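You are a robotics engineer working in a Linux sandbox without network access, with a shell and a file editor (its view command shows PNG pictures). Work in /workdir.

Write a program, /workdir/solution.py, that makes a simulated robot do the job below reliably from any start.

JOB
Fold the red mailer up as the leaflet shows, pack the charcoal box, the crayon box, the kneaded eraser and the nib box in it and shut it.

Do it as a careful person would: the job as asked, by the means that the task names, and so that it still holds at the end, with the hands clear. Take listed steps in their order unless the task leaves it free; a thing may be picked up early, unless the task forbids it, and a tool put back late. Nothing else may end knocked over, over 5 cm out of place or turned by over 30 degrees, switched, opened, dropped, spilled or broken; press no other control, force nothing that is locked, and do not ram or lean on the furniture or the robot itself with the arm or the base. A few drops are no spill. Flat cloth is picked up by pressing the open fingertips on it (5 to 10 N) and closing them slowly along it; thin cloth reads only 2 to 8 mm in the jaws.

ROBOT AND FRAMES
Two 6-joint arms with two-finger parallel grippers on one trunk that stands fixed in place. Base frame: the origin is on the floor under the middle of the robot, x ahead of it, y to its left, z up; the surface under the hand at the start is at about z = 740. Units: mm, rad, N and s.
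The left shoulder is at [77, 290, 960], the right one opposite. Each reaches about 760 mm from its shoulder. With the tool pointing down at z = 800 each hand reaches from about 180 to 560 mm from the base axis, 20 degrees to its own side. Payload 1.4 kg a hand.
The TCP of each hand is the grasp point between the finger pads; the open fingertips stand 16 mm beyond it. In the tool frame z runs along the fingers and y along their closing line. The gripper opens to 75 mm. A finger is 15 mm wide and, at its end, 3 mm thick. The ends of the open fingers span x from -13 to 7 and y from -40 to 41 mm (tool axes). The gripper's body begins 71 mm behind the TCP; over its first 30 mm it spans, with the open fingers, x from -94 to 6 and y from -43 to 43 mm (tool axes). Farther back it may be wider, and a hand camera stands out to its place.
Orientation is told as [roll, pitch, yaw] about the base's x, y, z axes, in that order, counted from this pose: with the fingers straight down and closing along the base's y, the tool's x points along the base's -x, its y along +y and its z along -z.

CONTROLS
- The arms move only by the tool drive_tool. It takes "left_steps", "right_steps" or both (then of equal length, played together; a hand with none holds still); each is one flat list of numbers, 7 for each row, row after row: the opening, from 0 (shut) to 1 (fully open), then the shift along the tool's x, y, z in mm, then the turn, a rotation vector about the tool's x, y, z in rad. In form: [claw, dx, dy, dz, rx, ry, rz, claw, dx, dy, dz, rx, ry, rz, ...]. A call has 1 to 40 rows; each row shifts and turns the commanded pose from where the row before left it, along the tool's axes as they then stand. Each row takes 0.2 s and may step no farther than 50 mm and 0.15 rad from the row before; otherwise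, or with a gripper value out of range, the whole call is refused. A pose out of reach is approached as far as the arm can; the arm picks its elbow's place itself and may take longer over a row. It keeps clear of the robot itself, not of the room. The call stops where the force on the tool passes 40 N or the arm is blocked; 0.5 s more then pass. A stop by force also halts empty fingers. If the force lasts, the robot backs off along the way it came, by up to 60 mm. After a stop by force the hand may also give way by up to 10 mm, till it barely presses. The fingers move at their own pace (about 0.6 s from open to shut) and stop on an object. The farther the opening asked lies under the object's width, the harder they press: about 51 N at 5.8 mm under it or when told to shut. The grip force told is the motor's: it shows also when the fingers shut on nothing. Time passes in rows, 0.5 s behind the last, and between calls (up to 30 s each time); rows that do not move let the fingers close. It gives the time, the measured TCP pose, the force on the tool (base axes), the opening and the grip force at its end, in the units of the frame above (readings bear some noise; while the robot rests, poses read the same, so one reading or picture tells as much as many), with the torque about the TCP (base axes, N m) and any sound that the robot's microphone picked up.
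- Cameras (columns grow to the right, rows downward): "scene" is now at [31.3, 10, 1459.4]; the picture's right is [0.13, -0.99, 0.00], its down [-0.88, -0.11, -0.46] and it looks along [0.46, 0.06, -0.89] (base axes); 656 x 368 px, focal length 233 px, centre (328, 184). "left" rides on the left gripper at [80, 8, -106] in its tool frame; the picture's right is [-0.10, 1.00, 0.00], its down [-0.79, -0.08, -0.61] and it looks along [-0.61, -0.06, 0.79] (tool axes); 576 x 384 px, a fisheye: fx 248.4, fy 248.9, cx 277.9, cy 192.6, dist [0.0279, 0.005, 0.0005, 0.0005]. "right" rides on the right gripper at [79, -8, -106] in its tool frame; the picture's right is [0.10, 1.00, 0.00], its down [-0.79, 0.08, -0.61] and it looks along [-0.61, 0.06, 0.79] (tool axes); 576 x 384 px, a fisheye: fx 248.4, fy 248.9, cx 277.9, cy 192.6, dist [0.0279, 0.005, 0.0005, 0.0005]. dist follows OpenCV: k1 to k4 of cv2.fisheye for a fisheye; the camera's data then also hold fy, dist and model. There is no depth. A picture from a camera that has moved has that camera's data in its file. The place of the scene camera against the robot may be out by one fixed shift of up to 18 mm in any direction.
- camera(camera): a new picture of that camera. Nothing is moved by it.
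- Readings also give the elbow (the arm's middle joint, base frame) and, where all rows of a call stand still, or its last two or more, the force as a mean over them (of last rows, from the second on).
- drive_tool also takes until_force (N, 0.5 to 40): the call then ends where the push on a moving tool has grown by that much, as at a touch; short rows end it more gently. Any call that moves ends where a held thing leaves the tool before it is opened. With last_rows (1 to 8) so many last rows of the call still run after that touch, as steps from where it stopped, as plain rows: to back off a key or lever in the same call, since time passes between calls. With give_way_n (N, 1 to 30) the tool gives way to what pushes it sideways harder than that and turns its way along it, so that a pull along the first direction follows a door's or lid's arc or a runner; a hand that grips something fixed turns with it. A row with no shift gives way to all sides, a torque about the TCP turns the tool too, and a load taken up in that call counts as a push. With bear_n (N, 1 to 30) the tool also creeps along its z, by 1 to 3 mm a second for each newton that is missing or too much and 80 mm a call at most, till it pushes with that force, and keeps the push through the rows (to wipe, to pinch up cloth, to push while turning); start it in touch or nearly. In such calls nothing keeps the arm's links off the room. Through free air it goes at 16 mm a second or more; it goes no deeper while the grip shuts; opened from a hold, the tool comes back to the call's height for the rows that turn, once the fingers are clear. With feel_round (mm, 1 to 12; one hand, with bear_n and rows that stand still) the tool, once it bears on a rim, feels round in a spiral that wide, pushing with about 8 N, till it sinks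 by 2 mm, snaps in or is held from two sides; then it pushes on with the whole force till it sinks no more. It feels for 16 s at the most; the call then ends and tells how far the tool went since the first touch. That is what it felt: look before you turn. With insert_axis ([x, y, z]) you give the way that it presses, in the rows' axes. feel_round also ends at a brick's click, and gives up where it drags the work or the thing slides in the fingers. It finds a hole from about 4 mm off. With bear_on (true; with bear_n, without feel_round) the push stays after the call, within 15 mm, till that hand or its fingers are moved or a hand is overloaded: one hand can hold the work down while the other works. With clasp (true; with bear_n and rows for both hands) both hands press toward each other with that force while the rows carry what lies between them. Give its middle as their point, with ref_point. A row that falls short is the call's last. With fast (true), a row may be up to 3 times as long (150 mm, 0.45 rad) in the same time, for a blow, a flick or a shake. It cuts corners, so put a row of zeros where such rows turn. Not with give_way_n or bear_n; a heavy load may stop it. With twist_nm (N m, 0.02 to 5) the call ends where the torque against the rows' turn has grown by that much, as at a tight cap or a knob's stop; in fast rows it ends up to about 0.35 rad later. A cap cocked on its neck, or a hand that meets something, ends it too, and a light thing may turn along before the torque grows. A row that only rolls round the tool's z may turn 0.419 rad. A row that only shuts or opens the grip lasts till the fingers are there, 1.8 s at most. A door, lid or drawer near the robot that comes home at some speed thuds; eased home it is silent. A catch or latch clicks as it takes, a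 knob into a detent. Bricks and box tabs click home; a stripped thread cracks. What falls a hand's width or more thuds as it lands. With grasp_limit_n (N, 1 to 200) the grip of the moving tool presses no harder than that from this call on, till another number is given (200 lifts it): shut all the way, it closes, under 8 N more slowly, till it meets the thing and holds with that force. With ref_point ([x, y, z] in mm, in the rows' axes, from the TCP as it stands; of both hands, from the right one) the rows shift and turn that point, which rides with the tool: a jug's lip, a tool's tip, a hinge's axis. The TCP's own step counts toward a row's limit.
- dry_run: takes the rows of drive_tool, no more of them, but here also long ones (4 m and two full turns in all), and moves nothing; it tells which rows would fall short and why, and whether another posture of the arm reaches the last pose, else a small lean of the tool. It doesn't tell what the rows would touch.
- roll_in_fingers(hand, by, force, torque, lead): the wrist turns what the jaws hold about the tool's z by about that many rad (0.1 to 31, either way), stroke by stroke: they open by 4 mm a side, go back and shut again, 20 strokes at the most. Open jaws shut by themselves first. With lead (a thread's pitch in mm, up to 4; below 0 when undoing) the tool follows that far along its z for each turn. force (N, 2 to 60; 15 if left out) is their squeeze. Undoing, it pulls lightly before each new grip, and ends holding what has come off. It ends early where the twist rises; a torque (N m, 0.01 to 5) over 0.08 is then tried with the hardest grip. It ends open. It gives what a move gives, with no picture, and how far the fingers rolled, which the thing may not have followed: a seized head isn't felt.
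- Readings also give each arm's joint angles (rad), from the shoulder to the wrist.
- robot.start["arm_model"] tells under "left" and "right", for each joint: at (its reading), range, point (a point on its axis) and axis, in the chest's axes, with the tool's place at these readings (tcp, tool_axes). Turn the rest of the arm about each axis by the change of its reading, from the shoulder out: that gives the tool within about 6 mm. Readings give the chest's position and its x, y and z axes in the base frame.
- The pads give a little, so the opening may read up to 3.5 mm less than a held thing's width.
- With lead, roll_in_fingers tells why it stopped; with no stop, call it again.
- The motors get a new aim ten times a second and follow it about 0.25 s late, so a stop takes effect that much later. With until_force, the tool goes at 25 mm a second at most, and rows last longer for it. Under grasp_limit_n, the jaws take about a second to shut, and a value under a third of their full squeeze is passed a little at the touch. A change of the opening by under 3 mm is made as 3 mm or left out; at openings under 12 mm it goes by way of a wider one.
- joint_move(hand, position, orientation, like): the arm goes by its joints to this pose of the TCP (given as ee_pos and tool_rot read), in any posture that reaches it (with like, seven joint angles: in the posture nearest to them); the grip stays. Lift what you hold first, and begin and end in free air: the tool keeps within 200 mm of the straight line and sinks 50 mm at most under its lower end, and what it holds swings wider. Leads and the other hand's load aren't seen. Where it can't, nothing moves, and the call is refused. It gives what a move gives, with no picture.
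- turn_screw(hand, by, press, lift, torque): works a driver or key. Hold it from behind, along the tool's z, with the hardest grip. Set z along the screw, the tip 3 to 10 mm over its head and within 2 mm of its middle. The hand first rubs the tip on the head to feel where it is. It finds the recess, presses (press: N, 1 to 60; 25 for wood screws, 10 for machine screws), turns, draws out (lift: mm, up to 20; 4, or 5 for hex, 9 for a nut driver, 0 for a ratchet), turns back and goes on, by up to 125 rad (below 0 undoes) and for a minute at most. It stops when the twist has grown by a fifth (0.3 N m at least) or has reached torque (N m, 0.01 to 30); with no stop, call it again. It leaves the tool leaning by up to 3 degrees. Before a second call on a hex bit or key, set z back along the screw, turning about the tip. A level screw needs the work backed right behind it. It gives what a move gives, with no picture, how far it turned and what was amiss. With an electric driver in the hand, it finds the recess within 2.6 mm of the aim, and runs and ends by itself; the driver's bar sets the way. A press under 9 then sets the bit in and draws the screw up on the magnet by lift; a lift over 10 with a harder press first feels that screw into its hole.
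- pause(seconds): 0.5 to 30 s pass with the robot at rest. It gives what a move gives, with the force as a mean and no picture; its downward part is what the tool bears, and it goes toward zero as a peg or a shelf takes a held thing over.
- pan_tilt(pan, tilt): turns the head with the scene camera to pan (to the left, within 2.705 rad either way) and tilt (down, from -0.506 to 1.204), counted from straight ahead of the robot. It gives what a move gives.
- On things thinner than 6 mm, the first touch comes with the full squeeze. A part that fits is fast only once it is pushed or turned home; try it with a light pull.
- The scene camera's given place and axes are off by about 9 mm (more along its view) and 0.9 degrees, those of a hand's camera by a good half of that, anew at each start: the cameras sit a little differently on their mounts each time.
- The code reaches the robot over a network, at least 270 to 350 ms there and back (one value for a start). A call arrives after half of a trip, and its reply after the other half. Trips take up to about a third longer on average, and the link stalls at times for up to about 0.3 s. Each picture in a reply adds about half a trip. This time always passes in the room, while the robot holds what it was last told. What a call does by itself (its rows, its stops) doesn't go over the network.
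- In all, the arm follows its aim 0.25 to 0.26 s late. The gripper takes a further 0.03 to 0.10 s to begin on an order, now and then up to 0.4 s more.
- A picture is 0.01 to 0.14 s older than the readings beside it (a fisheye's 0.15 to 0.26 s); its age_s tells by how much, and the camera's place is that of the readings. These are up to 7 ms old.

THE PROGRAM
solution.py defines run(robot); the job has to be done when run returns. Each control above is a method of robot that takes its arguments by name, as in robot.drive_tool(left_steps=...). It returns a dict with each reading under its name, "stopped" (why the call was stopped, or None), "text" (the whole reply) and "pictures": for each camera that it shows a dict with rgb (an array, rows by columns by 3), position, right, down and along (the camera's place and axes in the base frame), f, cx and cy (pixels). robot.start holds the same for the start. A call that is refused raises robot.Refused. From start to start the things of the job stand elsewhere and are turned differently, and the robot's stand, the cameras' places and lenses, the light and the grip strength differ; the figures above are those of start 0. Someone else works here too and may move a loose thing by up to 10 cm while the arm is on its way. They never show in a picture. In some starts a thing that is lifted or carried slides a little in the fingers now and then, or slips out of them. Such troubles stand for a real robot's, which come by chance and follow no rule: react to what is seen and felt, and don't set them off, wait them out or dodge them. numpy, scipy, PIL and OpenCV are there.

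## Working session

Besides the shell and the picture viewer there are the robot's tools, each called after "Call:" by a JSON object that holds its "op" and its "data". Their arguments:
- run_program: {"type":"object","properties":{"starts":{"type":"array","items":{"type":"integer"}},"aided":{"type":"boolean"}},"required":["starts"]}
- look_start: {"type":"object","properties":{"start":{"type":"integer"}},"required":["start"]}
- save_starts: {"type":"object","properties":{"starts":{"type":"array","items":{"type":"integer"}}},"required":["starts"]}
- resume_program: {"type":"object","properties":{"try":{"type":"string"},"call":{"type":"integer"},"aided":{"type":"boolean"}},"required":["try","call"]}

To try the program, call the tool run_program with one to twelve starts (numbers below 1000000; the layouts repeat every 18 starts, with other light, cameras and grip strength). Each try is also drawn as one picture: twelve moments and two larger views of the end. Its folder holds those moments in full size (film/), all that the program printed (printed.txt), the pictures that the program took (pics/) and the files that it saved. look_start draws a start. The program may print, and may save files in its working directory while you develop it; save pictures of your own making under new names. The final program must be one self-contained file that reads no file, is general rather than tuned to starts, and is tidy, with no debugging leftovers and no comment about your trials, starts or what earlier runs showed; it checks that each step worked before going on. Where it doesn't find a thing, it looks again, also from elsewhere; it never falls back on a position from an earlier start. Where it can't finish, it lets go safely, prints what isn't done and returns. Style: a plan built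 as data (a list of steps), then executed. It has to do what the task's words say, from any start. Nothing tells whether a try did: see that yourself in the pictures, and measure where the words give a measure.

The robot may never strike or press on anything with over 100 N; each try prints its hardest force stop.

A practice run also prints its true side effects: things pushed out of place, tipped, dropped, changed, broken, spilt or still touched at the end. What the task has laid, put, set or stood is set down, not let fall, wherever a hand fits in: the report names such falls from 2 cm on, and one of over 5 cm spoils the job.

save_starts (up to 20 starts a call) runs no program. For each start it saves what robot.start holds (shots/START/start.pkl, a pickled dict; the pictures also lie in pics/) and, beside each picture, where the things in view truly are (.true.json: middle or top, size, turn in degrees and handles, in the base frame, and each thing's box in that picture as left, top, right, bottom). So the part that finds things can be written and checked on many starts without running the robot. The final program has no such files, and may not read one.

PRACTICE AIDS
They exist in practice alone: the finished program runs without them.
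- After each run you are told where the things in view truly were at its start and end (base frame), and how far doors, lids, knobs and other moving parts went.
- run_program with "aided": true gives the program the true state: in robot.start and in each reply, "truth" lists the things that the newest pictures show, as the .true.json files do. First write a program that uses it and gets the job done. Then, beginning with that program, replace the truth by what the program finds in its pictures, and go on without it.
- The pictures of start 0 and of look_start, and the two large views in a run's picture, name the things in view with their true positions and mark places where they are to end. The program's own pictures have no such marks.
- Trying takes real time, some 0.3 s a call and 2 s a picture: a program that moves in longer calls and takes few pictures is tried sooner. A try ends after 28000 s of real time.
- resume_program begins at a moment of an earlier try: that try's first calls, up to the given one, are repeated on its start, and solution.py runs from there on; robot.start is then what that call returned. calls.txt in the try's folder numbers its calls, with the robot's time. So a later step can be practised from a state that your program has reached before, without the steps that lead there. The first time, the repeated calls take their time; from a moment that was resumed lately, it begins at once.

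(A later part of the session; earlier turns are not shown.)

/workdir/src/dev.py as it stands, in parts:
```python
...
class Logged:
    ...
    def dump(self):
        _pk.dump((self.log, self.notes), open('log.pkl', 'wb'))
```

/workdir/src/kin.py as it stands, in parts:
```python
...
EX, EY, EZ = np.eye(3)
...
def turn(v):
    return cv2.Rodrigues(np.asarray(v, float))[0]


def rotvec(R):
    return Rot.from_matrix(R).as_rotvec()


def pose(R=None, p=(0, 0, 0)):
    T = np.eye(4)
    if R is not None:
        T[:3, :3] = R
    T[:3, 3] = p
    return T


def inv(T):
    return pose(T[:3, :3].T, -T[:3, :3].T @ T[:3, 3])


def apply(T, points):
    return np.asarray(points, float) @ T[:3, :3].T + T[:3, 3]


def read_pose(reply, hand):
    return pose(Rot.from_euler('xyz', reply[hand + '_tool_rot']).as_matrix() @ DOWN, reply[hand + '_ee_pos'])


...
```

Call:
{"op": "run_program", "data": {"starts": [1], "aided": true}}

```text
start 1: the program ran to its end; ended at 270 s after 177 calls; force stops 0; side effects: none; picture: runs/003_start1/film.png
truly, at the start (base frame, mm): red mailer middle [377.0, 3.0, 741.0], turned -87.0 degrees; charcoal box middle [542.0, 316.0, 748.0], turned -117.0 degrees; red mailer inside top [381.0, 3.0, 743.0], turned -87.0 degrees; crayon box middle [357.0, -305.0, 748.0], turned -44.0 degrees; kneaded eraser middle [378.0, 283.0, 748.0], turned 107.0 degrees; nib box middle [585.0, -254.0, 748.0], turned 97.0 degrees; red mailer right front ear middle [306.0, -118.0, 741.0], turned to -0.0 degrees (shut 90.0, open 0.0); red mailer left front ear middle [295.0, 117.0, 741.0], turned to -0.0 degrees (shut 90.0, open 0.0); red mailer left wall top middle [370.0, 158.0, 741.0], turned to -0.0 degrees (shut 90.0, open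 0.0); red mailer left inner wall middle [368.0, 187.0, 741.0], turned to 0.0 degrees (shut 90.0, open 0.0); red mailer left outer wall middle [371.0, 128.0, 741.0], turned to -0.0 degrees (shut 90.0, open 0.0); red mailer right outer wall middle [383.0, -122.0, 741.0], turned to -0.0 degrees (shut 90.0, open 0.0); red mailer right wall top middle [384.0, -152.0, 741.0], turned to -0.0 degrees (shut 90.0, open 0.0); red mailer right inner wall middle [386.0, -180.0, 741.0], turned to 0.0 degrees (shut 90.0, open 0.0); red mailer front wall middle [299.0, -1.0, 741.0], turned to 0.0 degrees (shut 90.0, open 0.0); red mailer left back ear middle [448.0, 124.0, 741.0], turned to 0.0 degrees (shut 90.0, open 0.0)
truly, at the end (base frame, mm): red mailer middle [377.0, 3.0, 741.0], turned -87.0 degrees; charcoal box middle [542.0, 316.0, 748.0], turned -117.0 degrees; red mailer inside top [381.0, 3.0, 743.0], turned -87.0 degrees; crayon box middle [357.0, -305.0, 748.0], turned -44.0 degrees; kneaded eraser middle [378.0, 283.0, 748.0], turned 107.0 degrees; nib box middle [585.0, -254.0, 748.0], turned 97.0 degrees; red mailer left outer wall middle [371.0, 128.0, 741.0], turned to -0.0 degrees (shut 90.0, open 0.0); red mailer left wall top middle [370.0, 158.0, 741.0], turned to -0.0 degrees (shut 90.0, open 0.0); red mailer left back ear middle [448.0, 124.0, 741.0], turned to 0.0 degrees (shut 90.0, open 0.0); red mailer left front ear middle [295.0, 117.0, 741.0], turned to -0.0 degrees (shut 90.0, open 0.0); red mailer back wall middle [455.0, 7.0, 741.0], turned to -0.0 degrees (shut 90.0, open 0.0); red mailer front wall middle [299.0, -1.0, 741.0], turned to 0.0 degrees (shut 90.0, open 0.0); red mailer left inner wall middle [368.0, 187.0, 741.0], turned to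 0.0 degrees (shut 90.0, open 0.0); red mailer left lid wing middle [527.0, 117.0, 741.0], turned to 0.0 degrees (shut 90.0, open 0.0); red mailer lid middle [531.0, 11.0, 741.0], turned to -0.0 degrees (shut 90.0, open 0.0); red mailer right outer wall middle [383.0, -122.0, 741.0], turned to -0.0 degrees (shut 90.0, open 0.0)
truly, parts that move: red mailer right front ear turns from 90 (shut) to 0 (open) degrees: -0 at the start, -0 to -0 on the way, -0 at the end; red mailer left front ear turns from 90 (shut) to 0 (open) degrees: -0 at the start, -0 to -0 on the way, -0 at the end; red mailer left wall top turns from 90 (shut) to 0 (open) degrees: -0 at the start, -0 to -0 on the way, -0 at the end; red mailer left inner wall turns from 90 (shut) to 0 (open) degrees: 0 at the start, 0 to 0 on the way, 0 at the end; red mailer left outer wall turns from 90 (shut) to 0 (open) degrees: -0 at the start, -0 to -0 on the way, -0 at the end; red mailer right outer wall turns from 90 (shut) to 0 (open) degrees: -0 at the start, -0 to -0 on the way, -0 at the end; red mailer right wall top turns from 90 (shut) to 0 (open) degrees: -0 at the start, -0 to -0 on the way, -0 at the end; red mailer right inner wall turns from 90 (shut) to 0 (open) degrees: 0 at the start, 0 to 0 on the way, 0 at the end
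  90. 800.] [-2.8 -1.8 -3.7] [ 0.     0.017 -0.009  0.008 -0.018 -0.003] [3.4, -2.7, -1.5] None 248.2
go left [374.  88. 800.] [-3.7 -0.1 -4. ] [-0.001  0.014 -0.002  0.006 -0.016 -0.006] [-0.4, 0.8, 0.0] None 249.3
go left [374.  86. 800.] [-4.2  1.  -3.7] [-0.004  0.01   0.004  0.004 -0.019 -0.011] [-0.6, -0.2, -0.9] None 250.3
go left [374.  84. 800.] [-3.7  2.2 -3.4] [-0.006  0.007  0.007  0.002 -0.018 -0.014] [-1.0, 0.5, -0.7] None 251.4
go left [374.  82. 800.] [-2.9  1.6 -2.5] [-0.006  0.004  0.008 -0.002 -0.018 -0.013] [-2.0, 1.7, -0.3] None 252.4
go left [374.  80. 800.] [-2.   1.9 -1.2] [-0.008  0.001  0.007 -0.    -0.018 -0.015] [-2.1, 0.9, -0.8] None 253.5
go left [374.  78. 800.] [-1.7  1.3 -0.2] [-0.007 -0.003  0.009 -0.003 -0.018 -0.014] [-1.0, 1.3, 0.5] None 254.5
go left [374.  76. 800.] [-2.   1.3  1. ] [-0.006 -0.008  0.012 -0.002 -0.017 -0.012] [-3.1, 1.8, -1.3] None 255.6
go left [374.  74. 800.] [0.1 0.8 2.7] [-0.008 -0.009  0.006 -0.002 -0.018 -0.015] [-2.5, 1.8, 0.1] None 256.6
go left [374.  74. 802.] [-0.6  1.   1.6] [-0.007 -0.007  0.008 -0.003 -0.017 -0.014] [-1.5, 2.3, -0.2] None 257.6
go left [374.  74. 804.] [-1.8  1.5 -0.4] [-0.007 -0.003  0.01  -0.004 -0.018 -0.014] [-3.2, 2.7, -0.1] None 258.7
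go left [374.  74. 806.] [-1.3  1.  -0.4] [-0.007 -0.001  0.006 -0.002 -0.018 -0.014] [-0.5, -0.2, -1.0] None 259.8
go left [374.  74. 808.] [-1.8  1.4 -1.6] [-0.007  0.002  0.007 -0.002 -0.018 -0.014] [-1.0, 1.2, -0.2] None 260.8
go left [374.  74. 810.] [-2.4  1.5 -2.9] [-0.006  0.005  0.008 -0.003 -0.017 -0.013] [-1.2, 1.7, -0.2] None 261.9
go left [374.  74. 808.] [-2.1  1.3 -1.1] [-0.006  0.001  0.006  0.001 -0.016 -0.013] [0.1, 1.0, 0.1] None 262.9
go left [374.  74. 806.] [-2.1  1.2  0.7] [-0.006 -0.002  0.003  0.006 -0.016 -0.013] [0.2, 0.3, 0.6] None 264.0
go left [374.  74. 804.] [-1.5  0.8  2.7] [-0.006 -0.004 -0.002  0.011 -0.018 -0.013] [-0.4, 0.2, 0.3] None 265.0
go left [374.  74. 802.] [ 0.2 -0.1  4. ] [-0.006 -0.007 -0.004  0.008 -0.017 -0.013] [0.5, 0.1, 0.6] None 266.0
go left [374.  74. 800.] [ 1.7 -1.   5.6] [-0.007 -0.01  -0.006  0.007 -0.019 -0.014] [0.0, 0.0, 2.1] None 267.1
go left [374.  74. 798.] [ 2.2 -1.4  7.2] [-0.006 -0.012 -0.01   0.011 -0.018 -0.013] [-0.9, 0.3, 1.0] None 268.2
go left [374.  74. 796.] [ 2.6 -1.5  6.9] [-0.007 -0.01  -0.012  0.011 -0.018 -0.014] [0.0, 0.8, 0.9] None 269.3
go left [374.  74. 794.] [ 2.  -1.4  6. ] [-0.006 -0.008 -0.011  0.011 -0.017 -0.013] [-1.1, 1.0, 1.1] None 270.3
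```

```bash
cd /workdir; ls runs/003*; cat runs/003*/printed.txt
```

```text
calls.txt
film
film.png
log.pkl
pics
printed.txt
solution.py
go left [280. 400. 980.] [-4.9  0.2 -0.5] [ 0.002 -0.012  0.016  0.002  0.015  0.002] [-1.4, -0.3, -1.6] None 2.3
go right [ 280. -400.  980.] [-4.8  2.7  0.2] [ 0.001 -0.01   0.011  0.01  -0.001  0.01 ] [-2.3, 0.7, -2.0] None 5.0
go left [359. -25. 838.] [-0.9  0.6  4. ] [-0.004 -0.022  0.022 -0.011 -0.013 -0.003] [-3.3, 4.9, -0.9] None 9.5
go left [311.  30. 848.] [ 0.2  0.3 -3.3] [ 0.004  0.015 -0.013  0.01   0.01  -0.012] [3.7, -1.5, -1.0] None 14.3
go left [348.  -7. 836.] [-1.7  1.   3.2] [-0.004 -0.017  0.015 -0.003 -0.013  0.006] [-2.4, 2.4, -0.1] None 19.5
go left [379. 176. 888.] [-0.1  0.4  2.2] [ 0.002 -0.009  0.002  0.     0.007  0.001] [-3.8, 0.6, 0.2] None 23.6
go left [357. 142. 883.] [ 0.5  0.6 -3.3] [ 0.002  0.019 -0.015  0.013  0.007 -0.009] [3.9, -0.4, -0.8] None 27.9
go left [361. 115. 877.] [ 0.   0.1 -2.4] [-0.005  0.013 -0.009  0.007 -0.009  0.003] [3.0, -1.7, -0.2] None 33.0
go left [371.  69. 868.] [1.4 0.1 4.2] [ 0.004 -0.013 -0.004  0.002  0.012 -0.011] [-0.9, 0.5, 0.4] None 38.6
go left [450. 223. 842.] [-0.1  0.4  2.4] [ 0.002 -0.017  0.015 -0.012  0.008  0.004] [0.4, -0.4, 0.1] None 43.4
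go left [394. 196. 825.] [ 1.2  2.4 -3.9] [-0.002  0.017 -0.013  0.008  0.012 -0.012] [3.5, 1.2, -1.8] None 46.6
go left [311.  12. 883.] [0.3 2.1 2.2] [-0.009 -0.013  0.014 -0.011 -0.012 -0.016] [-0.3, 0.3, 0.3] None 52.3
go left [349.  -8. 819.] [ 0.7 -0.2  4.7] [-0.004 -0.025  0.025 -0.017 -0.008  0.005] [-3.8, 3.8, -0.3] None 56.0
go left [352.  24. 829.] [-1.1  1.  -4.7] [ 0.001  0.012 -0.003  0.003  0.008 -0.003] [2.6, -0.8, -1.5] None 60.1
go left [284.  25. 838.] [ 0.5  0.9 -1.2] [-0.008  0.012 -0.009  0.011 -0.013 -0.003] [2.5, -1.6, -1.3] None 63.8
go left [409.  74. 839.] [-1.9  1.1  1.6] [-0.003 -0.013  0.014 -0.004 -0.009  0.   ] [-3.0, 2.9, 0.2] None 69.5
go left [374. -12. 818.] [-2.2  1.5 -6.7] [ 0.003  0.023 -0.014  0.01   0.006 -0.015] [3.4, -2.2, 1.1] None 75.8
go left [297. -18. 869.] [ 0.6  1.  -1.6] [-0.008  0.012 -0.011  0.013 -0.013 -0.014] [2.5, -1.6, -0.6] None 79.7
go left [320.  72. 841.] [-0.3  0.6  0.4] [ 0.    -0.008  0.009 -0.008  0.004 -0.002] [-1.0, 0.0, 0.2] None 83.8
go left [348. 147. 852.] [-1.2 -1.9 -1.1] [ 0.001  0.01  -0.008  0.009 -0.01  -0.001] [1.7, -0.9, -1.2] None 89.3
go left [324. -18. 812.] [-0.5  2.   2.7] [-0.008 -0.016  0.017 -0.011 -0.015 -0.015] [-2.7, 3.2, 0.6] None 94.9
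go left [377.  11. 813.] [-3.5 -2.2  2.6] [ 0.004 -0.015  0.015 -0.006 -0.012  0.004] [-3.9, 3.7, -1.1] None 98.8
go left [375. -49. 866.] [-0.2  2.2 -5.2] [-0.004  0.014 -0.004  0.006 -0.002 -0.014] [2.8, -2.1, -1.1] None 103.9
go left [368. 137. 888.] [ 0.3  0.8 -2.5] [-0.001  0.011 -0.005  0.004  0.001 -0.005] [2.9, -1.9, -0.6] None 110.4
go left [280. 400. 980.] [ 0.6 -1.1 -1.6] [ 0.002  0.003  0.004 -0.003 -0.008 -0.015] [-3.2, -1.7, -1.7] None 115.4
go right [311. -15. 885.] [ 1.9 -2.7  1.7] [-0.006 -0.012  0.01  -0.007  0.005 -0.005] [-2.9, -4.1, -0.3] None 119.1
go right [313. -15. 826.] [-0.3  0.1 -2.2] [-0.003  0.014 -0.015  0.017 -0.006  0.015] [2.5, 2.6, -0.9] None 123.2
go right [370. -58. 827.] [ 0.1 -0.4  2. ] [ 0.005 -0.01   0.005 -0.003  0.012 -0.011] [-1.9, -1.5, 0.8] None 127.7
go right [414.  25. 857.] [-1.5 -0.8  2.8] [ 0.004 -0.02   0.018 -0.009  0.014 -0.007] [-5.0, -2.6, 0.0] None 131.9
go right [306. -51. 843.] [ 0.3  0.8 -2.6] [-0.005  0.015 -0.013  0.008 -0.011  0.009] [2.4, 1.9, -0.3] None 138.0
go right [ 385. -128.  854.] [-1.9 -1.   1.1] [ 0.004 -0.014  0.014 -0.008  0.012  0.01 ] [-4.4, -1.1, -1.4] None 142.3
go right [352.  54. 823.] [ 2.  -2.8  4. ] [-0.005 -0.019  0.017 -0.007  0.007 -0.006] [-2.4, -3.0, -0.3] None 148.7
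go right [ 451. -256.  886.] [-2.8 -0.2  1.4] [ 0.003 -0.017  0.019 -0.01   0.007  0.013] [-5.2, 0.0, -0.9] None 155.4
go right [390. -81. 812.] [-1.  -1.2  3.2] [-0.002 -0.015  0.009  0.002 -0.005 -0.005] [-2.9, -2.9, 1.0] None 159.7
go right [ 367. -233.  886.] [-0.2  0.2 -2.1] [ 0.008  0.002  0.006 -0.012  0.015  0.015] [2.0, -0.1, -0.9] None 163.6
go right [ 371. -118.  824.] [-3.7 -3.5  1.4] [-0.007 -0.016  0.01   0.016 -0.01  -0.008] [-2.2, -2.4, 0.3] None 167.3
go right [403. -84. 803.] [-1.  -0.7  2.1] [ 0.004 -0.019  0.018 -0.01   0.012 -0.008] [-4.3, -1.0, 0.1] None 171.4
go right [335. -72. 807.] [ 2.2  0.6 -2.1] [-0.007  0.006  0.    -0.013 -0.011 -0.01 ] [-0.6, -0.6, -0.9] None 175.6
go right [422. -74. 802.] [-1.1 -0.8  2.9] [ 0.004 -0.018  0.019 -0.012  0.011  0.008] [-4.6, -2.0, 0.2] None 179.5
go right [359. -15. 830.] [ 0.2 -0.5 -1.9] [-0.004  0.01  -0.01   0.012 -0.007 -0.005] [3.6, 1.1, -1.0] None 185.2
go right [421. -76. 807.] [2.8 0.9 4.9] [-0.005 -0.011 -0.001 -0.005 -0.008  0.008] [-2.9, -2.5, 0.6] None 191.3
go right [311.  19. 808.] [ 1.  -0.3 -3.2] [-0.005  0.01  -0.001 -0.007 -0.006 -0.007] [2.5, 1.4, 0.4] None 198.1
go right [270.  12. 882.] [-1.3 -1.7 -6.8] [-0.001  0.008  0.016 -0.015 -0.003  0.009] [1.3, -0.4, -1.8] None 202.2
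go right [219. -38. 887.] [ 4.3  1.2 -1.1] [-0.004  0.009 -0.005 -0.011  0.009 -0.012] [-0.4, 0.1, 0.1] None 205.4
go right [374. -23. 815.] [-2.3  1.4  3.4] [ 0.002 -0.025  0.028 -0.017 -0.01   0.006] [-4.3, -3.6, 0.7] None 209.3
go right [374. -77. 852.] [-0.1  2.3 -3.8] [ 0.007  0.01  -0.001 -0.01   0.007  0.011] [2.4, 2.0, -2.2] None 214.0
go right [353.   2. 850.] [ 0.1 -2.  -4.3] [-0.001  0.016 -0.011  0.01   0.008 -0.009] [3.8, 1.6, -0.6] None 220.1
go right [ 280. -400.  980.] [ 0.2  2.  -5.2] [ 0.002  0.01   0.012 -0.01  -0.007  0.007] [1.1, 0.3, -1.4] None 225.8
go left [380.  80. 800.] [-2.7  1.3  3.4] [-0.006 -0.015  0.013  0.002 -0.019 -0.013] [-3.9, 2.9, 0.6] None 229.2
go left [382.  80. 800.] [-1.9 -0.5  2.8] [-0.003 -0.012  0.011 -0.003 -0.017 -0.012] [-2.5, 0.6, -0.5] None 230.3
go left [384.  80. 800.] [-1.3 -0.9  2.1] [-0.003 -0.009  0.007 -0.003 -0.017 -0.01 ] [-2.9, 1.3, 1.0] None 231.4
go left [386.  80. 800.] [-1.6 -1.7  2.7] [-0.001 -0.011  0.009 -0.004 -0.018 -0.007] [-2.5, 1.4, 0.7] None 232.4
go left [388.  80. 800.] [-1.7 -1.6  2.9] [-0.001 -0.011  0.008 -0.002 -0.017 -0.006] [-3.1, 1.8, 0.2] None 233.5
go left [390.  80. 800.] [-2.4 -2.4  2.7] [ 0.001 -0.012  0.011 -0.005 -0.018 -0.004] [-2.8, 0.4, -0.1] None 234.5
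go left [388.  80. 800.] [-0.5 -3.3  3. ] [ 0.001 -0.007 -0.    -0.001 -0.017 -0.004] [0.9, -0.5, 0.0] None 235.6
go left [386.  80. 800.] [ 1.  -3.2  2.7] [-0.001 -0.    -0.011  0.005 -0.018 -0.008] [2.1, -0.3, 0.7] None 236.7
go left [384.  80. 800.] [-0.6 -1.5  0.4] [-0.003  0.005 -0.008  0.006 -0.018 -0.01 ] [2.6, -0.4, 0.5] None 237.7
go left [382.  80. 800.] [-0.6 -0.5 -1.1] [-0.004  0.011 -0.012  0.01  -0.017 -0.011] [2.6, -1.2, -0.1] None 238.8
go left [380.  80. 800.] [-1.3  0.5 -3.3] [-0.005  0.017 -0.011  0.01  -0.017 -0.014] [3.8, -1.7, -1.0] None 239.9
go left [378.  80. 800.] [-1.1  1.1 -3.6] [-0.007  0.016 -0.009  0.008 -0.017 -0.014] [3.7, -1.9, -0.5] None 240.9
go left [376.  80. 800.] [-0.7  1.1 -4. ] [-0.008  0.018 -0.011  0.008 -0.017 -0.015] [4.0, -1.9, 0.9] None 241.9
go left [374.  80. 800.] [-1.3  1.5 -3.8] [-0.008  0.017 -0.009  0.009 -0.018 -0.015] [4.2, -2.9, -0.9] None 243.0
go left [374.  82. 800.] [-2.1  0.3 -3.7] [-0.005  0.017 -0.008  0.009 -0.018 -0.012] [2.9, -2.3, -1.0] None 244.1
go left [374.  84. 800.] [-1.6 -0.3 -3.6] [-0.004  0.018 -0.011  0.009 -0.018 -0.007] [4.1, -2.5, -1.0] None 245.1
go left [374.  86. 800.] [-2.9 -1.4 -3.7] [-0.001  0.017 -0.009  0.009 -0.018 -0.004] [2.7, -1.3, -0.8] None 246.2
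go left [374.  88. 800.] [-3.5 -2.3 -4. ] [ 0.002  0.017 -0.007  0.007 -0.018 -0.001] [3.4, -2.8, -1.0] None 247.2
go left [374.  90. 800.] [-2.8 -1.8 -3.7] [ 0.     0.017 -0.009  0.008 -0.018 -0.003] [3.4, -2.7, -1.5] None 248.2
go left [374.  88. 800.] [-3.7 -0.1 -4. ] [-0.001  0.014 -0.002  0.006 -0.016 -0.006] [-0.4, 0.8, 0.0] None 249.3
go left [374.  86. 800.] [-4.2  1.  -3.7] [-0.004  0.01   0.004  0.004 -0.019 -0.011] [-0.6, -0.2, -0.9] None 250.3
go left [374.  84. 800.] [-3.7  2.2 -3.4] [-0.006  0.007  0.007  0.002 -0.018 -0.014] [-1.0, 0.5, -0.7] None 251.4
go left [374.  82. 800.] [-2.9  1.6 -2.5] [-0.006  0.004  0.008 -0.002 -0.018 -0.013] [-2.0, 1.7, -0.3] None 252.4
go left [374.  80. 800.] [-2.   1.9 -1.2] [-0.008  0.001  0.007 -0.    -0.018 -0.015] [-2.1, 0.9, -0.8] None 253.5
go left [374.  78. 800.] [-1.7  1.3 -0.2] [-0.007 -0.003  0.009 -0.003 -0.018 -0.014] [-1.0, 1.3, 0.5] None 254.5
go left [374.  76. 800.] [-2.   1.3  1. ] [-0.006 -0.008  0.012 -0.002 -0.017 -0.012] [-3.1, 1.8, -1.3] None 255.6
go left [374.  74. 800.] [0.1 0.8 2.7] [-0.008 -0.009  0.006 -0.002 -0.018 -0.015] [-2.5, 1.8, 0.1] None 256.6
go left [374.  74. 802.] [-0.6  1.   1.6] [-0.007 -0.007  0.008 -0.003 -0.017 -0.014] [-1.5, 2.3, -0.2] None 257.6
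go left [374.  74. 804.] [-1.8  1.5 -0.4] [-0.007 -0.003  0.01  -0.004 -0.018 -0.014] [-3.2, 2.7, -0.1] None 258.7
go left [374.  74. 806.] [-1.3  1.  -0.4] [-0.007 -0.001  0.006 -0.002 -0.018 -0.014] [-0.5, -0.2, -1.0] None 259.8
go left [374.  74. 808.] [-1.8  1.4 -1.6] [-0.007  0.002  0.007 -0.002 -0.018 -0.014] [-1.0, 1.2, -0.2] None 260.8
go left [374.  74. 810.] [-2.4  1.5 -2.9] [-0.006  0.005  0.008 -0.003 -0.017 -0.013] [-1.2, 1.7, -0.2] None 261.9
go left [374.  74. 808.] [-2.1  1.3 -1.1] [-0.006  0.001  0.006  0.001 -0.016 -0.013] [0.1, 1.0, 0.1] None 262.9
go left [374.  74. 806.] [-2.1  1.2  0.7] [-0.006 -0.002  0.003  0.006 -0.016 -0.013] [0.2, 0.3, 0.6] None 264.0
go left [374.  74. 804.] [-1.5  0.8  2.7] [-0.006 -0.004 -0.002  0.011 -0.018 -0.013] [-0.4, 0.2, 0.3] None 265.0
go left [374.  74. 802.] [ 0.2 -0.1  4. ] [-0.006 -0.007 -0.004  0.008 -0.017 -0.013] [0.5, 0.1, 0.6] None 266.0
go left [374.  74. 800.] [ 1.7 -1.   5.6] [-0.007 -0.01  -0.006  0.007 -0.019 -0.014] [0.0, 0.0, 2.1] None 267.1
go left [374.  74. 798.] [ 2.2 -1.4  7.2] [-0.006 -0.012 -0.01   0.011 -0.018 -0.013] [-0.9, 0.3, 1.0] None 268.2
go left [374.  74. 796.] [ 2.6 -1.5  6.9] [-0.007 -0.01  -0.012  0.011 -0.018 -0.014] [0.0, 0.8, 0.9] None 269.3
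go left [374.  74. 794.] [ 2.  -1.4  6. ] [-0.006 -0.008 -0.011  0.011 -0.017 -0.013] [-1.1, 1.0, 1.1] None 270.3
```

```bash
cd /workdir; mkdir -p tools; cat > tools/mont.py <<'E'
import sys,cv2,glob,numpy as np,os
# mont.py run cols scale idx...
def rd(n): return glob.glob(f'/workdir/runs/{int(n):03d}_*')[0]
def mont(ims,cols,out='/workdir/pics/t.png',sc=1.0):
    H=max(i.shape[0] for i in ims);W=max(i.shape[1] for i in ims)
    ims=[cv2.copyMakeBorder(i,0,H-i.shape[0],0,W-i.shape[1],cv2.BORDER_CONSTANT) for i in ims]
    while len(ims)%cols: ims.append(np.zeros_like(ims[0]))
    m=np.vstack([np.hstack(ims[i:i+cols]) for i in range(0,len(ims),cols)])
    cv2.imwrite(out,cv2.resize(m,None,fx=sc,fy=sc,interpolation=cv2.INTER_CUBIC if sc>1 else cv2.INTER_AREA))
if __name__=='__main__':
    d=rd(sys.argv[1]);cols=int(sys.argv[2]);sc=float(sys.argv[3])
    fs=sorted(glob.glob(d+'/pics/*.png'),key=lambda f:int(os.path.basename(f).split('_')[0]))
    fs=[f for f in fs if not os.path.basename(f).startswith('000')]
    if len(sys.argv)>4:
        a=sys.argv[4]
        if len(sys.argv)>5: fs=[f for f in fs if any(c in os.path.basename(f) for c in sys.argv[5].split(','))]
        fs=eval('fs['+a+']') if ':' in a else [f for f in fs if int(os.path.basename(f).split('_')[0]) in eval('['+a+']')]
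    ims=[]
    for f in fs:
        im=cv2.imread(f)
        if 'scene' not in f: im=im[::-1,::-1].copy()
        else: im=cv2.resize(im[110:258,217:439],(576,384),interpolation=cv2.INTER_CUBIC)
        cv2.putText(im,os.path.basename(f)[:-4],(4,18),0,0.6,(0,255,255),2);ims.append(im)
    mont(ims,cols,sc=sc); print(len(fs))
E
python3 tools/mont.py 3 3 1 1:40:7
```

```text
6
```

View /workdir/pics/t.png

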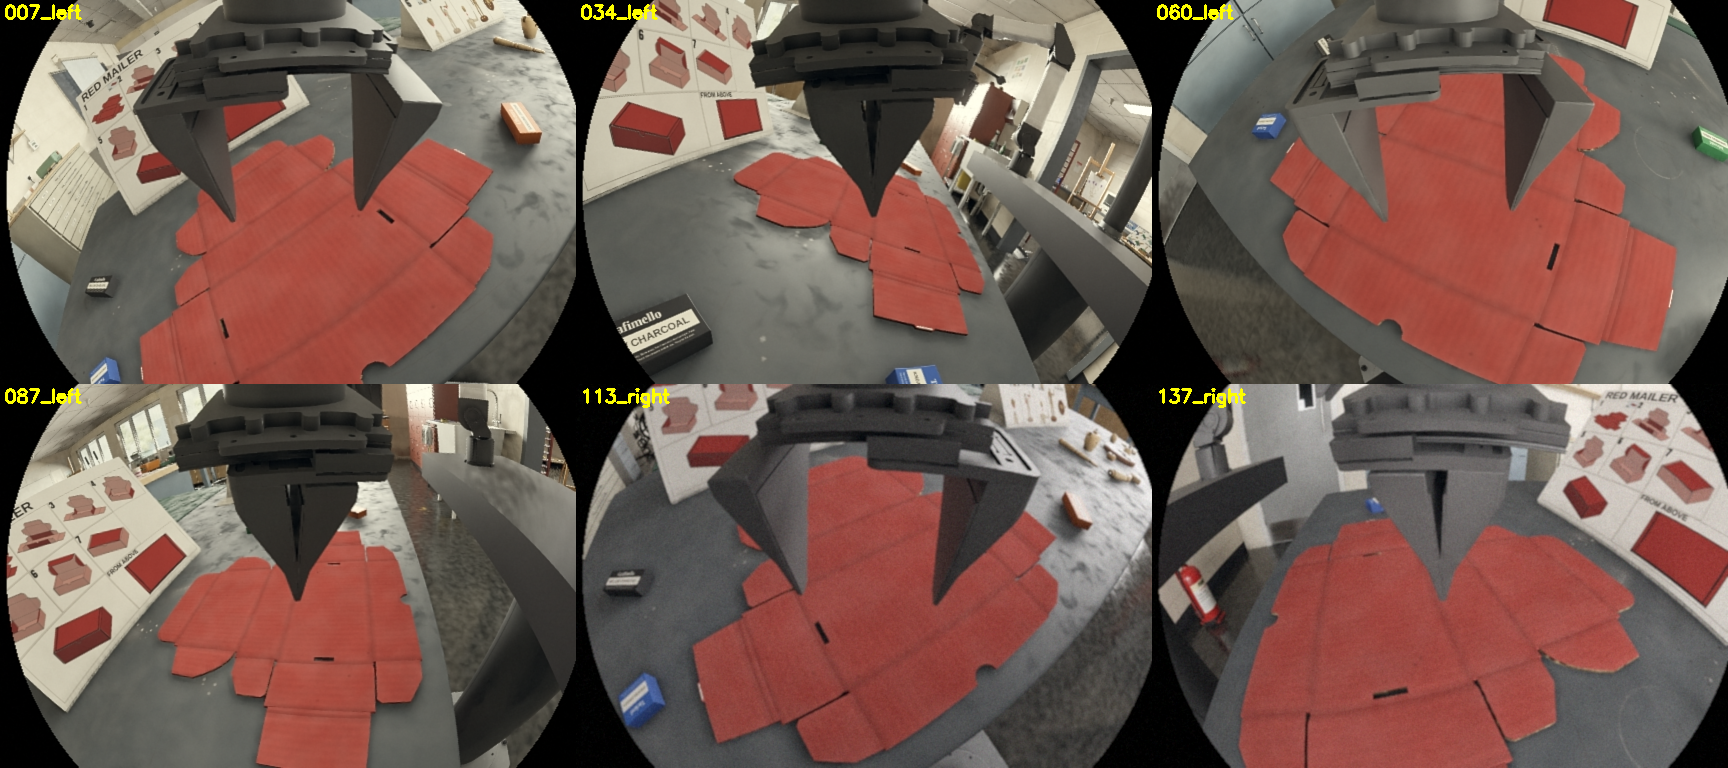

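```bash
cd /workdir; cat > src/cam.py <<'E'
def camera_pose(picture):
    u, _, vt = np.linalg.svd(np.column_stack([picture['right'], picture['down'], picture['along']]))
    return pose(u @ vt, picture['position'])


def project(picture, p):
    """Pixels of points that are given in the camera's own axes."""
    r = np.maximum(np.hypot(p[..., 0], p[..., 1]), 1e-9)
    if 'dist' in picture:
        t = np.arctan2(r, p[..., 2])
        k, t2 = picture['dist'], t * t
        scale = t * (1 + t2 * (k[0] + t2 * (k[1] + t2 * (k[2] + t2 * k[3])))) / r
    else:
        scale = 1.0 / np.maximum(p[..., 2], 1e-3)
    return np.stack([picture['cx'] - 0.5 + picture['f'] * scale * p[..., 0],
                     picture['cy'] - 0.5 + picture.get('fy', picture['f']) * scale * p[..., 1]], -1)


def rays(picture, pixels):
    """Unit directions, in the camera's own axes, of pixels."""
    pixels = np.asarray(pixels, float)
    x = (pixels[..., 0] + 0.5 - picture['cx']) / picture['f']
    y = (pixels[..., 1] + 0.5 - picture['cy']) / picture.get('fy', picture['f'])
    d = np.maximum(np.hypot(x, y), 1e-9)
    if 'dist' in picture:
        t, k = d.copy(), picture['dist']
        for _ in range(8):
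            t2 = t * t
            t = d / (1 + t2 * (k[0] + t2 * (k[1] + t2 * (k[2] + t2 * k[3]))))
    else:
        t = np.arctan(d)
    return np.stack([x / d * np.sin(t), y / d * np.sin(t), np.cos(t)], -1)
E
cat > tools/common.py <<'E'
import sys,glob,pickle,json,os
import numpy as np,cv2
np.set_printoptions(precision=2,suppress=True,linewidth=200)
sys.path.insert(0,'/workdir/tools')
from mont import mont,rd
def use(g,*names):
    for n in names: exec(compile(open(f'/workdir/src/{n}.py').read(),f'/workdir/src/{n}.py','exec'),g)
def load(n):
    d=rd(n); log,notes=pickle.load(open(d+'/log.pkl','rb'))
    return d,log,notes
def shots(n):
    """(call index, camera, picture, last reading, reply)"""
    d,log,notes=load(n); out=[]; last=None
    fs=sorted(glob.glob(d+'/pics/*.png'),key=lambda f:int(os.path.basename(f).split('_')[0]))
    calls=[(i,c) for i,(name,kw,r) in enumerate(log) if i>0 for c in r['pictures']]
    off=int(os.path.basename(fs[-1]).split('_')[0])-calls[-1][0] if calls else 0
    for i,(name,kw,r) in enumerate(log):
        if 'left_ee_pos' in r: last=r
        for c,p in r['pictures'].items():
            p=dict(p); 
            if i==0: f=f'{d}/pics/000_{c}.png'
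            else: f=fs[len(fs)-len(calls)+calls.index((i,c))]
            if not os.path.exists(f): continue
            p['rgb']=cv2.imread(f)[:,:,::-1].copy(); p['file']=os.path.basename(f)
            out.append((i,c,p,last,r))
    return out
E
cat > /tmp/a.py <<'E'
import sys;sys.path.insert(0,'/workdir/tools')
from common import *
use(globals(),'kin','cam')
S=shots(3)
M=pose(turn(np.radians(-87)*EZ),[377,3,742.6])
ims=[]
for i,c,p,last,r in S:
    if p['file'] in('060_left.png',):
        sc=4
        X,Y=np.meshgrid(np.arange(-230,230,1/sc),np.arange(270,-120,-1/sc))
        uv=project(p,apply(inv(camera_pose(p))@M,np.stack([X,Y,0*X],-1))).astype(np.float32)
        ims.append(cv2.remap(p['rgb'][:,:,::-1].copy(),uv[...,0],uv[...,1],cv2.INTER_CUBIC))
        print(inv(read_pose(last,c))@camera_pose(p))
mont(ims,1,sc=0.8)
E
python3 /tmp/a.py
```

```text
[[  -0.1    -0.79   -0.61   79.08]
 [   1.     -0.08   -0.06    8.48]
 [  -0.     -0.61    0.79 -106.98]
 [   0.      0.      0.      1.  ]]
```

View /workdir/pics/t.png

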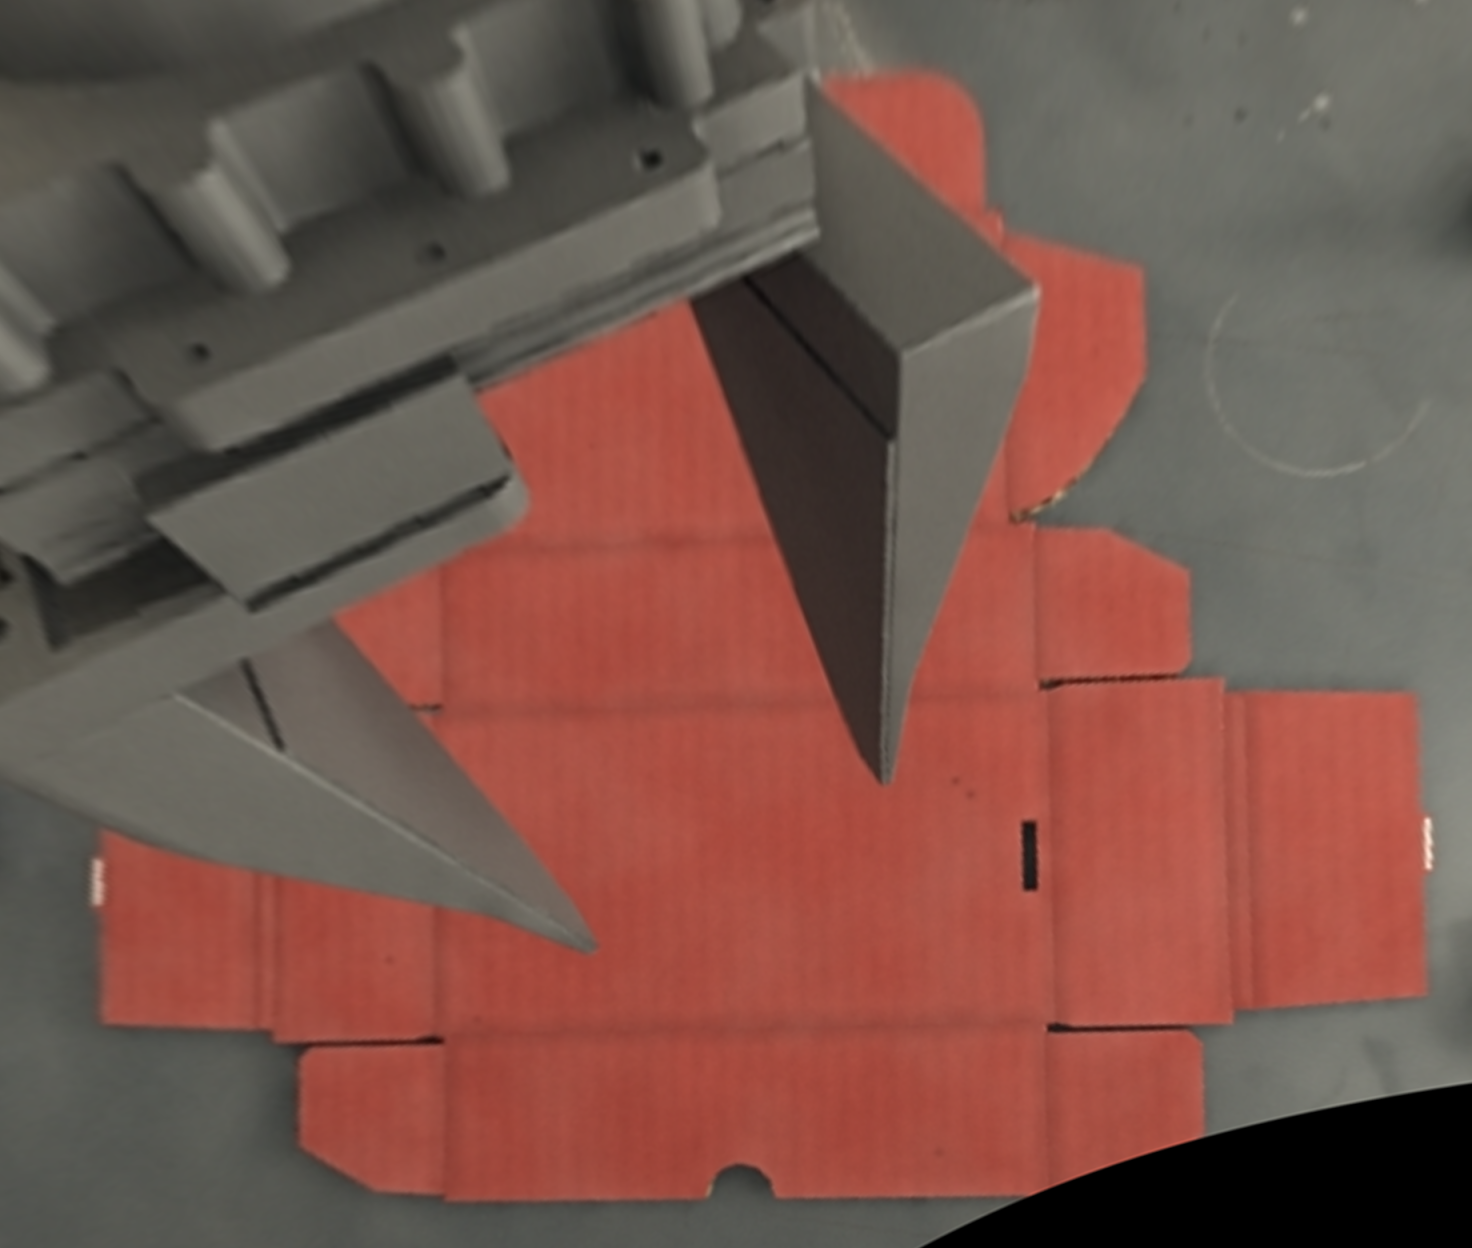

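```bash
cd /workdir; cat > /tmp/a.py <<'E'
import sys;sys.path.insert(0,'/workdir/tools')
from common import *
from scipy.optimize import least_squares
from scipy.ndimage import map_coordinates
use(globals(),'kin','cam')
S=[s for s in shots(3) if s[1]!='scene' and s[0]>0]
M=pose(turn(np.radians(-87)*EZ),[377,3,742.8])
half=[(10.5,-103.6),(94.8,-103.6),(94.8,-102),(118,-102),(141,-88),(141,-58),None,(143,-53),(151.2,-53),None,(152,-49),(209.5,-49),(209.5,-10),None,(209.5,10),(209.5,49),(152,49),None,(141,58),(141,88),(118,102),(98,102),None,(100,114),(112,127),(126,148),(126,182),(86.9,196),None,(80,203.8),(78,235),(72,246),(60,250),(0,250)]
if os.path.exists('/tmp/half.pkl'): half=pickle.load(open('/tmp/half.pkl','rb'))
P=[];N=[];E=[]
for k,(a,b) in enumerate(zip(half,half[1:])):
    if a is None or b is None: continue
    a=np.array(a,float);b=np.array(b,float);L=np.linalg.norm(b-a);d=(b-a)/L
    for t in np.linspace(3,L-3,max(int(L/4),2)):
        for s in (1,-1):
            P.append([s*(a+d*t)[0],(a+d*t)[1],0]);N.append([s*d[1],-d[0],0]);E.append((k,t/L))
P=np.array(P);N=np.array(N);E=np.array(E)
def red(p):
    f=p['rgb'].astype(np.float32); return f[...,0]-(f[...,1]+f[...,2])/2
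free={}
for i,c,p,last,r in S:
    k=(c,last[c+'_grip_width']>30); m=red(p)>35
    free[k]=free.get(k,0)|m
hand={}
for (c,o) in free:
    m=np.zeros((384,576),np.uint8)
    if c=='left': poly=[(215,0),(130,108),(236,232),(250,110),(345,95),(355,220),(450,105),(370,0)] if o else [(215,0),(170,60),(170,95),(225,110),(298,226),(365,125),(400,100),(400,50),(360,0)]
    else: poly=[(180,0),(125,100),(226,222),(242,100),(355,100),(355,230),(470,95),(400,0)] if o else [(180,0),(175,95),(235,110),(292,226),(362,125),(425,70),(420,0)]
    cv2.fillPoly(m,[np.array(poly)],1); hand[c,o]=cv2.dilate(m[::-1,::-1].copy(),np.ones((11,11)))
out=[]
for i,c,p,last,r in S:
    R=red(p); C=inv(camera_pose(p))@M; hm=hand[c,last[c+'_grip_width']>30]
    for W in (30,20,12,6,4,4):
        uv=project(p,apply(C,P)); tv=project(p,apply(C,P+np.cross(N,EZ)*0.5))-uv; n=tv[:,::-1]*[1,-1]; n/=np.linalg.norm(n,axis=1)[:,None]
        g=((project(p,apply(C,P+N*.5))-uv)*n).sum(1)*2; n*=np.sign(g)[:,None]; g=abs(g)
        t=np.arange(-W-3,W+3.1,.25); q=uv[:,None]+t[None,:,None]*n[:,None]
        v=map_coordinates(R,[q[...,1],q[...,0]],order=1)
        from scipy.ndimage import gaussian_filter1d
        d=-gaussian_filter1d(v,5,axis=1,order=1)*4; d[:,:12]=0;d[:,-12:]=0
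        j=d.argmax(1); e=uv+t[j][:,None]*n
        ok=(d.max(1)>8)&(e[:,0]>4)&(e[:,0]<571)&(e[:,1]>4)&(e[:,1]<379)&(np.hypot(e[:,0]-p['cx'],e[:,1]-p['cy'])<280)
        ok&=map_coordinates(hm,[e[:,1],e[:,0]],order=0)==0
        ok&=map_coordinates(hm,[uv[:,1],uv[:,0]],order=0)==0
        f=lambda x:((project(p,apply(pose(turn(x[:3]/200),x[3:])@C,P[ok]))-e[ok])*n[ok]).sum(1)
        s=least_squares(f,np.zeros(6),loss='cauchy',f_scale=W/8)
        C=pose(turn(s.x[:3]/200),s.x[3:])@C
    true=M@inv(C); rp=camera_pose(p); T=read_pose(last,c); Tt=true@inv(rp)@T
    if len(sys.argv)>1: print(p['file'],ok.sum(),np.median(abs(s.fun)).round(2),'cam',true[:3,3]-rp[:3,3],'tcp',Tt[:3,3]-T[:3,3],np.degrees(rotvec(true[:3,:3]@rp[:3,:3].T)))
    out.append(dict(c=c,C=C,T=T,rp=rp,E=E[ok],P=P[ok],e=e[ok],n=n[ok],res=-s.fun/g[ok],g=g[ok],p=p,last=last,J=s.jac))
pickle.dump(out,open('/tmp/fit.pkl','wb'))
EE=np.vstack([o['E'] for o in out]);rs=np.concatenate([o['res'] for o in out]);gg=np.concatenate([o['g'] for o in out])
for k in np.unique(EE[:,0]):
    m=(EE[:,0]==k)&(gg>0.6); k=int(k); print(half[k],half[k+1],m.sum(),np.median(rs[m&(EE[:,1]<.5)]).round(2),np.median(rs[m&(EE[:,1]>.5)]).round(2))
sc=4
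X,Y=np.meshgrid(np.arange(-20,230,1/sc),np.arange(270,-120,-1/sc))
acc=0;w=0
for o in out:
  for s in (1,-1):
    p=o['p'];q=apply(o['C'],np.stack([s*X,Y,0*X],-1)); uv=project(p,q).astype(np.float32)
    hm=(1-hand[o['c'],o['last'][o['c']+'_grip_width']>30]).astype(np.float32)
    ww=cv2.remap(hm,uv[...,0],uv[...,1],0)*(np.hypot(uv[...,0]-p['cx'],uv[...,1]-p['cy'])<280)*(inv(o['C'])[2,3]*4e4/np.linalg.norm(q,axis=-1)**3)**3
    acc=acc+cv2.remap(p['rgb'][:,:,::-1].copy(),uv[...,0],uv[...,1],cv2.INTER_CUBIC)*ww[...,None];w=w+ww
im=(acc/(w[...,None]+1e-9)).astype(np.uint8)
for x in range(0,230,10):
  for y in range(-110,270,10): cv2.circle(im,((x+20)*4,(270-y)*4),2 if x%50==0 and y%50==0 else 1,(0,255,255),-1)
cv2.imwrite('/workdir/pics/t.png',im)
E
python3 /tmp/a.py v
```

```text
007_left.png 198 0.49 cam [-2.58  2.41  1.35] tcp [-1.21  3.22  2.78] [ 1.7  -1.05 -1.04]
010_left.png 229 0.26 cam [-2.09  1.05  1.1 ] tcp [-1.76  3.58  1.33] [ 1.68 -0.16 -0.68]
014_left.png 179 0.26 cam [-2.35 -1.81  4.77] tcp [-0.32  1.95  3.96] [ 2.23 -1.26 -0.27]
018_left.png 258 0.3 cam [-0.32  2.81  7.83] tcp [-0.49  6.01  2.53] [ 2.67 -0.74 -0.53]
022_left.png 230 0.48 cam [-3.81 -1.82  8.69] tcp [-4.76  2.06  3.69] [ 3.1   0.2  -0.43]
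026_left.png 239 0.51 cam [0.56 1.19 9.03] tcp [2.41 5.49 4.51] [ 2.65 -0.88  0.24]
030_left.png 196 0.51 cam [-0.82 -6.11  7.53] tcp [-1.6  -1.02  4.04] [ 3.11 -0.05 -0.75]
034_left.png 262 0.43 cam [1.68 1.95 6.64] tcp [-1.16  4.19  1.08] [ 2.5  -0.95 -1.66]
037_left.png 203 0.44 cam [-3.74  6.74  6.57] tcp [-3.67  8.7   0.98] [ 2.65 -0.33 -0.08]
041_left.png 224 0.29 cam [0.33 3.09 1.25] tcp [0.75 5.35 1.68] [ 1.23 -0.17 -0.3 ]
044_left.png 201 0.51 cam [-0.41 -2.01  0.41] tcp [ 1.47 -0.16  2.36] [ 1.34 -0.71 -0.62]
048_left.png 225 0.31 cam [-2.77  1.56  0.18] tcp [-2.83  4.07 -0.67] [ 1.46 -0.23 -0.76]
052_left.png 170 0.25 cam [-1.9   4.09 -0.05] tcp [-1.26  6.88 -0.93] [ 1.79 -0.41  0.01]
056_left.png 213 0.5 cam [-1.21 -0.09  8.67] tcp [0.74 4.88 4.69] [ 2.78 -1.02  0.09]
060_left.png 173 0.45 cam [-4.17 -2.01 -1.47] tcp [-1.37  0.04  0.03] [ 1.28 -1.05 -0.94]
064_left.png 208 0.34 cam [0.84 1.03 2.  ] tcp [1.17 4.03 2.52] [ 1.5  -0.17  0.07]
067_left.png 198 0.26 cam [-4.61  1.65 -0.77] tcp [-4.07  4.18 -1.74] [ 1.88 -0.45 -0.14]
071_left.png 244 0.41 cam [-2.83  3.19  5.29] tcp [-1.41  5.67  0.35] [ 2.43 -0.77  0.31]
075_left.png 227 0.25 cam [-3.62 -5.12 -0.34] tcp [-2.43 -0.57  0.48] [ 2.67 -0.81  0.61]
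079_left.png 198 0.47 cam [-4.63  0.49  1.74] tcp [-3.44  2.08  2.33] [ 1.99 -1.06 -1.15]
082_left.png 165 0.33 cam [-3.06 -1.3  -1.74] tcp [-1.71  1.82 -0.04] [ 1.62 -0.73  0.07]
087_left.png 242 0.49 cam [-3.71 -0.18  6.13] tcp [-2.64  3.27  1.88] [ 2.72 -1.12 -0.22]
092_right.png 229 0.27 cam [-4.08  3.93 -8.85] tcp [ 0.17  8.78 -5.01] [ 2.16 -2.37  0.61]
095_right.png 217 0.28 cam [ 1.19  8.93 -6.11] tcp [ 1.91 13.19 -0.14] [ 2.25 -1.94  1.11]
099_right.png 213 0.45 cam [-6.2   3.73 -6.04] tcp [-1.71  7.08  0.04] [ 1.28 -3.22  0.82]
102_right.png 217 0.52 cam [-17.95  -6.87  -6.79] tcp [-9.21  0.56 -5.7 ] [ 3.14 -3.78  0.61]
106_right.png 211 0.41 cam [ 1.09  6.85 -3.73] tcp [ 1.86 11.07 -0.14] [ 2.19 -0.96  0.66]
109_right.png 249 0.49 cam [ 5.09 11.02 -4.28] tcp [ 5.73 12.38 -1.5 ] [ 1.31 -3.75  1.53]
113_right.png 161 0.51 cam [-10.32  -4.96  -6.27] tcp [-4.45  2.46 -5.5 ] [ 3.32 -2.72  0.92]
117_right.png 262 0.48 cam [8.19 9.99 4.6 ] tcp [8.65 8.36 0.89] [-0.67 -4.79  2.02]
120_right.png 204 0.26 cam [ 4.66  7.45 -3.66] tcp [ 6.   11.14  1.48] [ 2.07 -2.39  1.18]
123_right.png 267 0.27 cam [7.28 6.74 6.61] tcp [8.32 6.81 6.9 ] [-0.08 -3.79  1.24]
127_right.png 223 0.36 cam [ 5.12  8.7  -0.34] tcp [ 6.2  11.36  4.55] [ 1.73 -2.93  1.21]
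130_right.png 215 0.26 cam [  3.61   9.92 -10.83] tcp [ 3.84 11.92 -6.07] [ 1.56 -3.97  1.59]
134_right.png 232 0.5 cam [ 0.44  3.82 -7.13] tcp [ 2.92  8.04 -1.7 ] [ 2.03 -2.24  0.81]
137_right.png 207 0.28 cam [ 5.84  9.13 -6.55] tcp [ 6.32 12.28 -2.22] [ 1.63 -2.89  1.93]
141_right.png 211 0.26 cam [-7.11  3.77 -6.12] tcp [-2.32  5.49  1.19] [ 1.18 -3.64  0.09]
144_right.png 226 0.47 cam [ 7.65  9.5  -3.28] tcp [ 7.85 12.1   0.7 ] [ 1.61 -2.78  1.73]
148_right.png 215 0.46 cam [-8.51 -1.9   0.2 ] tcp [-4.99  4.54  0.94] [ 2.79 -1.68  1.34]
151_right.png 272 0.3 cam [-3.93 -1.77 -5.55] tcp [-2.5   4.75 -1.48] [ 3.14 -1.55  1.39]
154_right.png 239 0.27 cam [-5.19 -1.44 -5.57] tcp [-3.15  5.82 -2.38] [ 3.28 -1.56  1.44]
158_right.png 223 0.57 cam [-5.99  4.19 -8.21] tcp [-2.29  9.33 -5.33] [ 2.31 -2.13  0.82]
161_right.png 199 0.45 cam [ 2.36 10.01 -9.66] tcp [ 4.76 13.79 -5.4 ] [ 1.85 -2.56  1.23]
165_right.png 225 0.51 cam [-14.67  -7.41  -6.77] tcp [-6.72  0.64 -6.89] [ 3.45 -3.39  0.74]
(10.5, -103.6) (94.8, -103.6) 1463 0.17 0.18
(94.8, -103.6) (94.8, -102) 1 nan 1.25
(94.8, -102) (118, -102) 304 -0.41 -1.36
(118, -102) (141, -88) 337 -1.8 -1.44
(141, -88) (141, -58) 346 0.22 0.23
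(143, -53) (151.2, -53) 122 -0.54 -0.6
(152, -49) (209.5, -49) 710 -1.1 -2.63
(209.5, -49) (209.5, -10) 217 -0.25 -0.26
(209.5, 10) (209.5, 49) 208 -0.29 -0.39
(209.5, 49) (152, 49) 452 -0.73 0.48
(141, 58) (141, 88) 230 0.07 -0.01
(141, 88) (118, 102) 141 -0.45 -0.87
(118, 102) (98, 102) 115 -0.0 0.68
(100, 114) (112, 127) 147 2.22 2.55
(112, 127) (126, 148) 209 2.41 2.19
(126, 148) (126, 182) 192 3.28 3.08
(126, 182) (86.9, 196) 144 1.75 1.49
(80, 203.8) (78, 235) 117 0.79 0.69
(78, 235) (72, 246) 39 0.4 -0.34
(72, 246) (60, 250) 11 -0.01 0.79
(60, 250) (0, 250) 0 nan nan
numpy/_core/fromnumeric.py:3860: RuntimeWarning: Mean of empty slice.
  return _methods._mean(a, axis=axis, dtype=dtype,
numpy/_core/_methods.py:144: RuntimeWarning: invalid value encountered in scalar divide
  ret = ret.dtype.type(ret / rcount)
```

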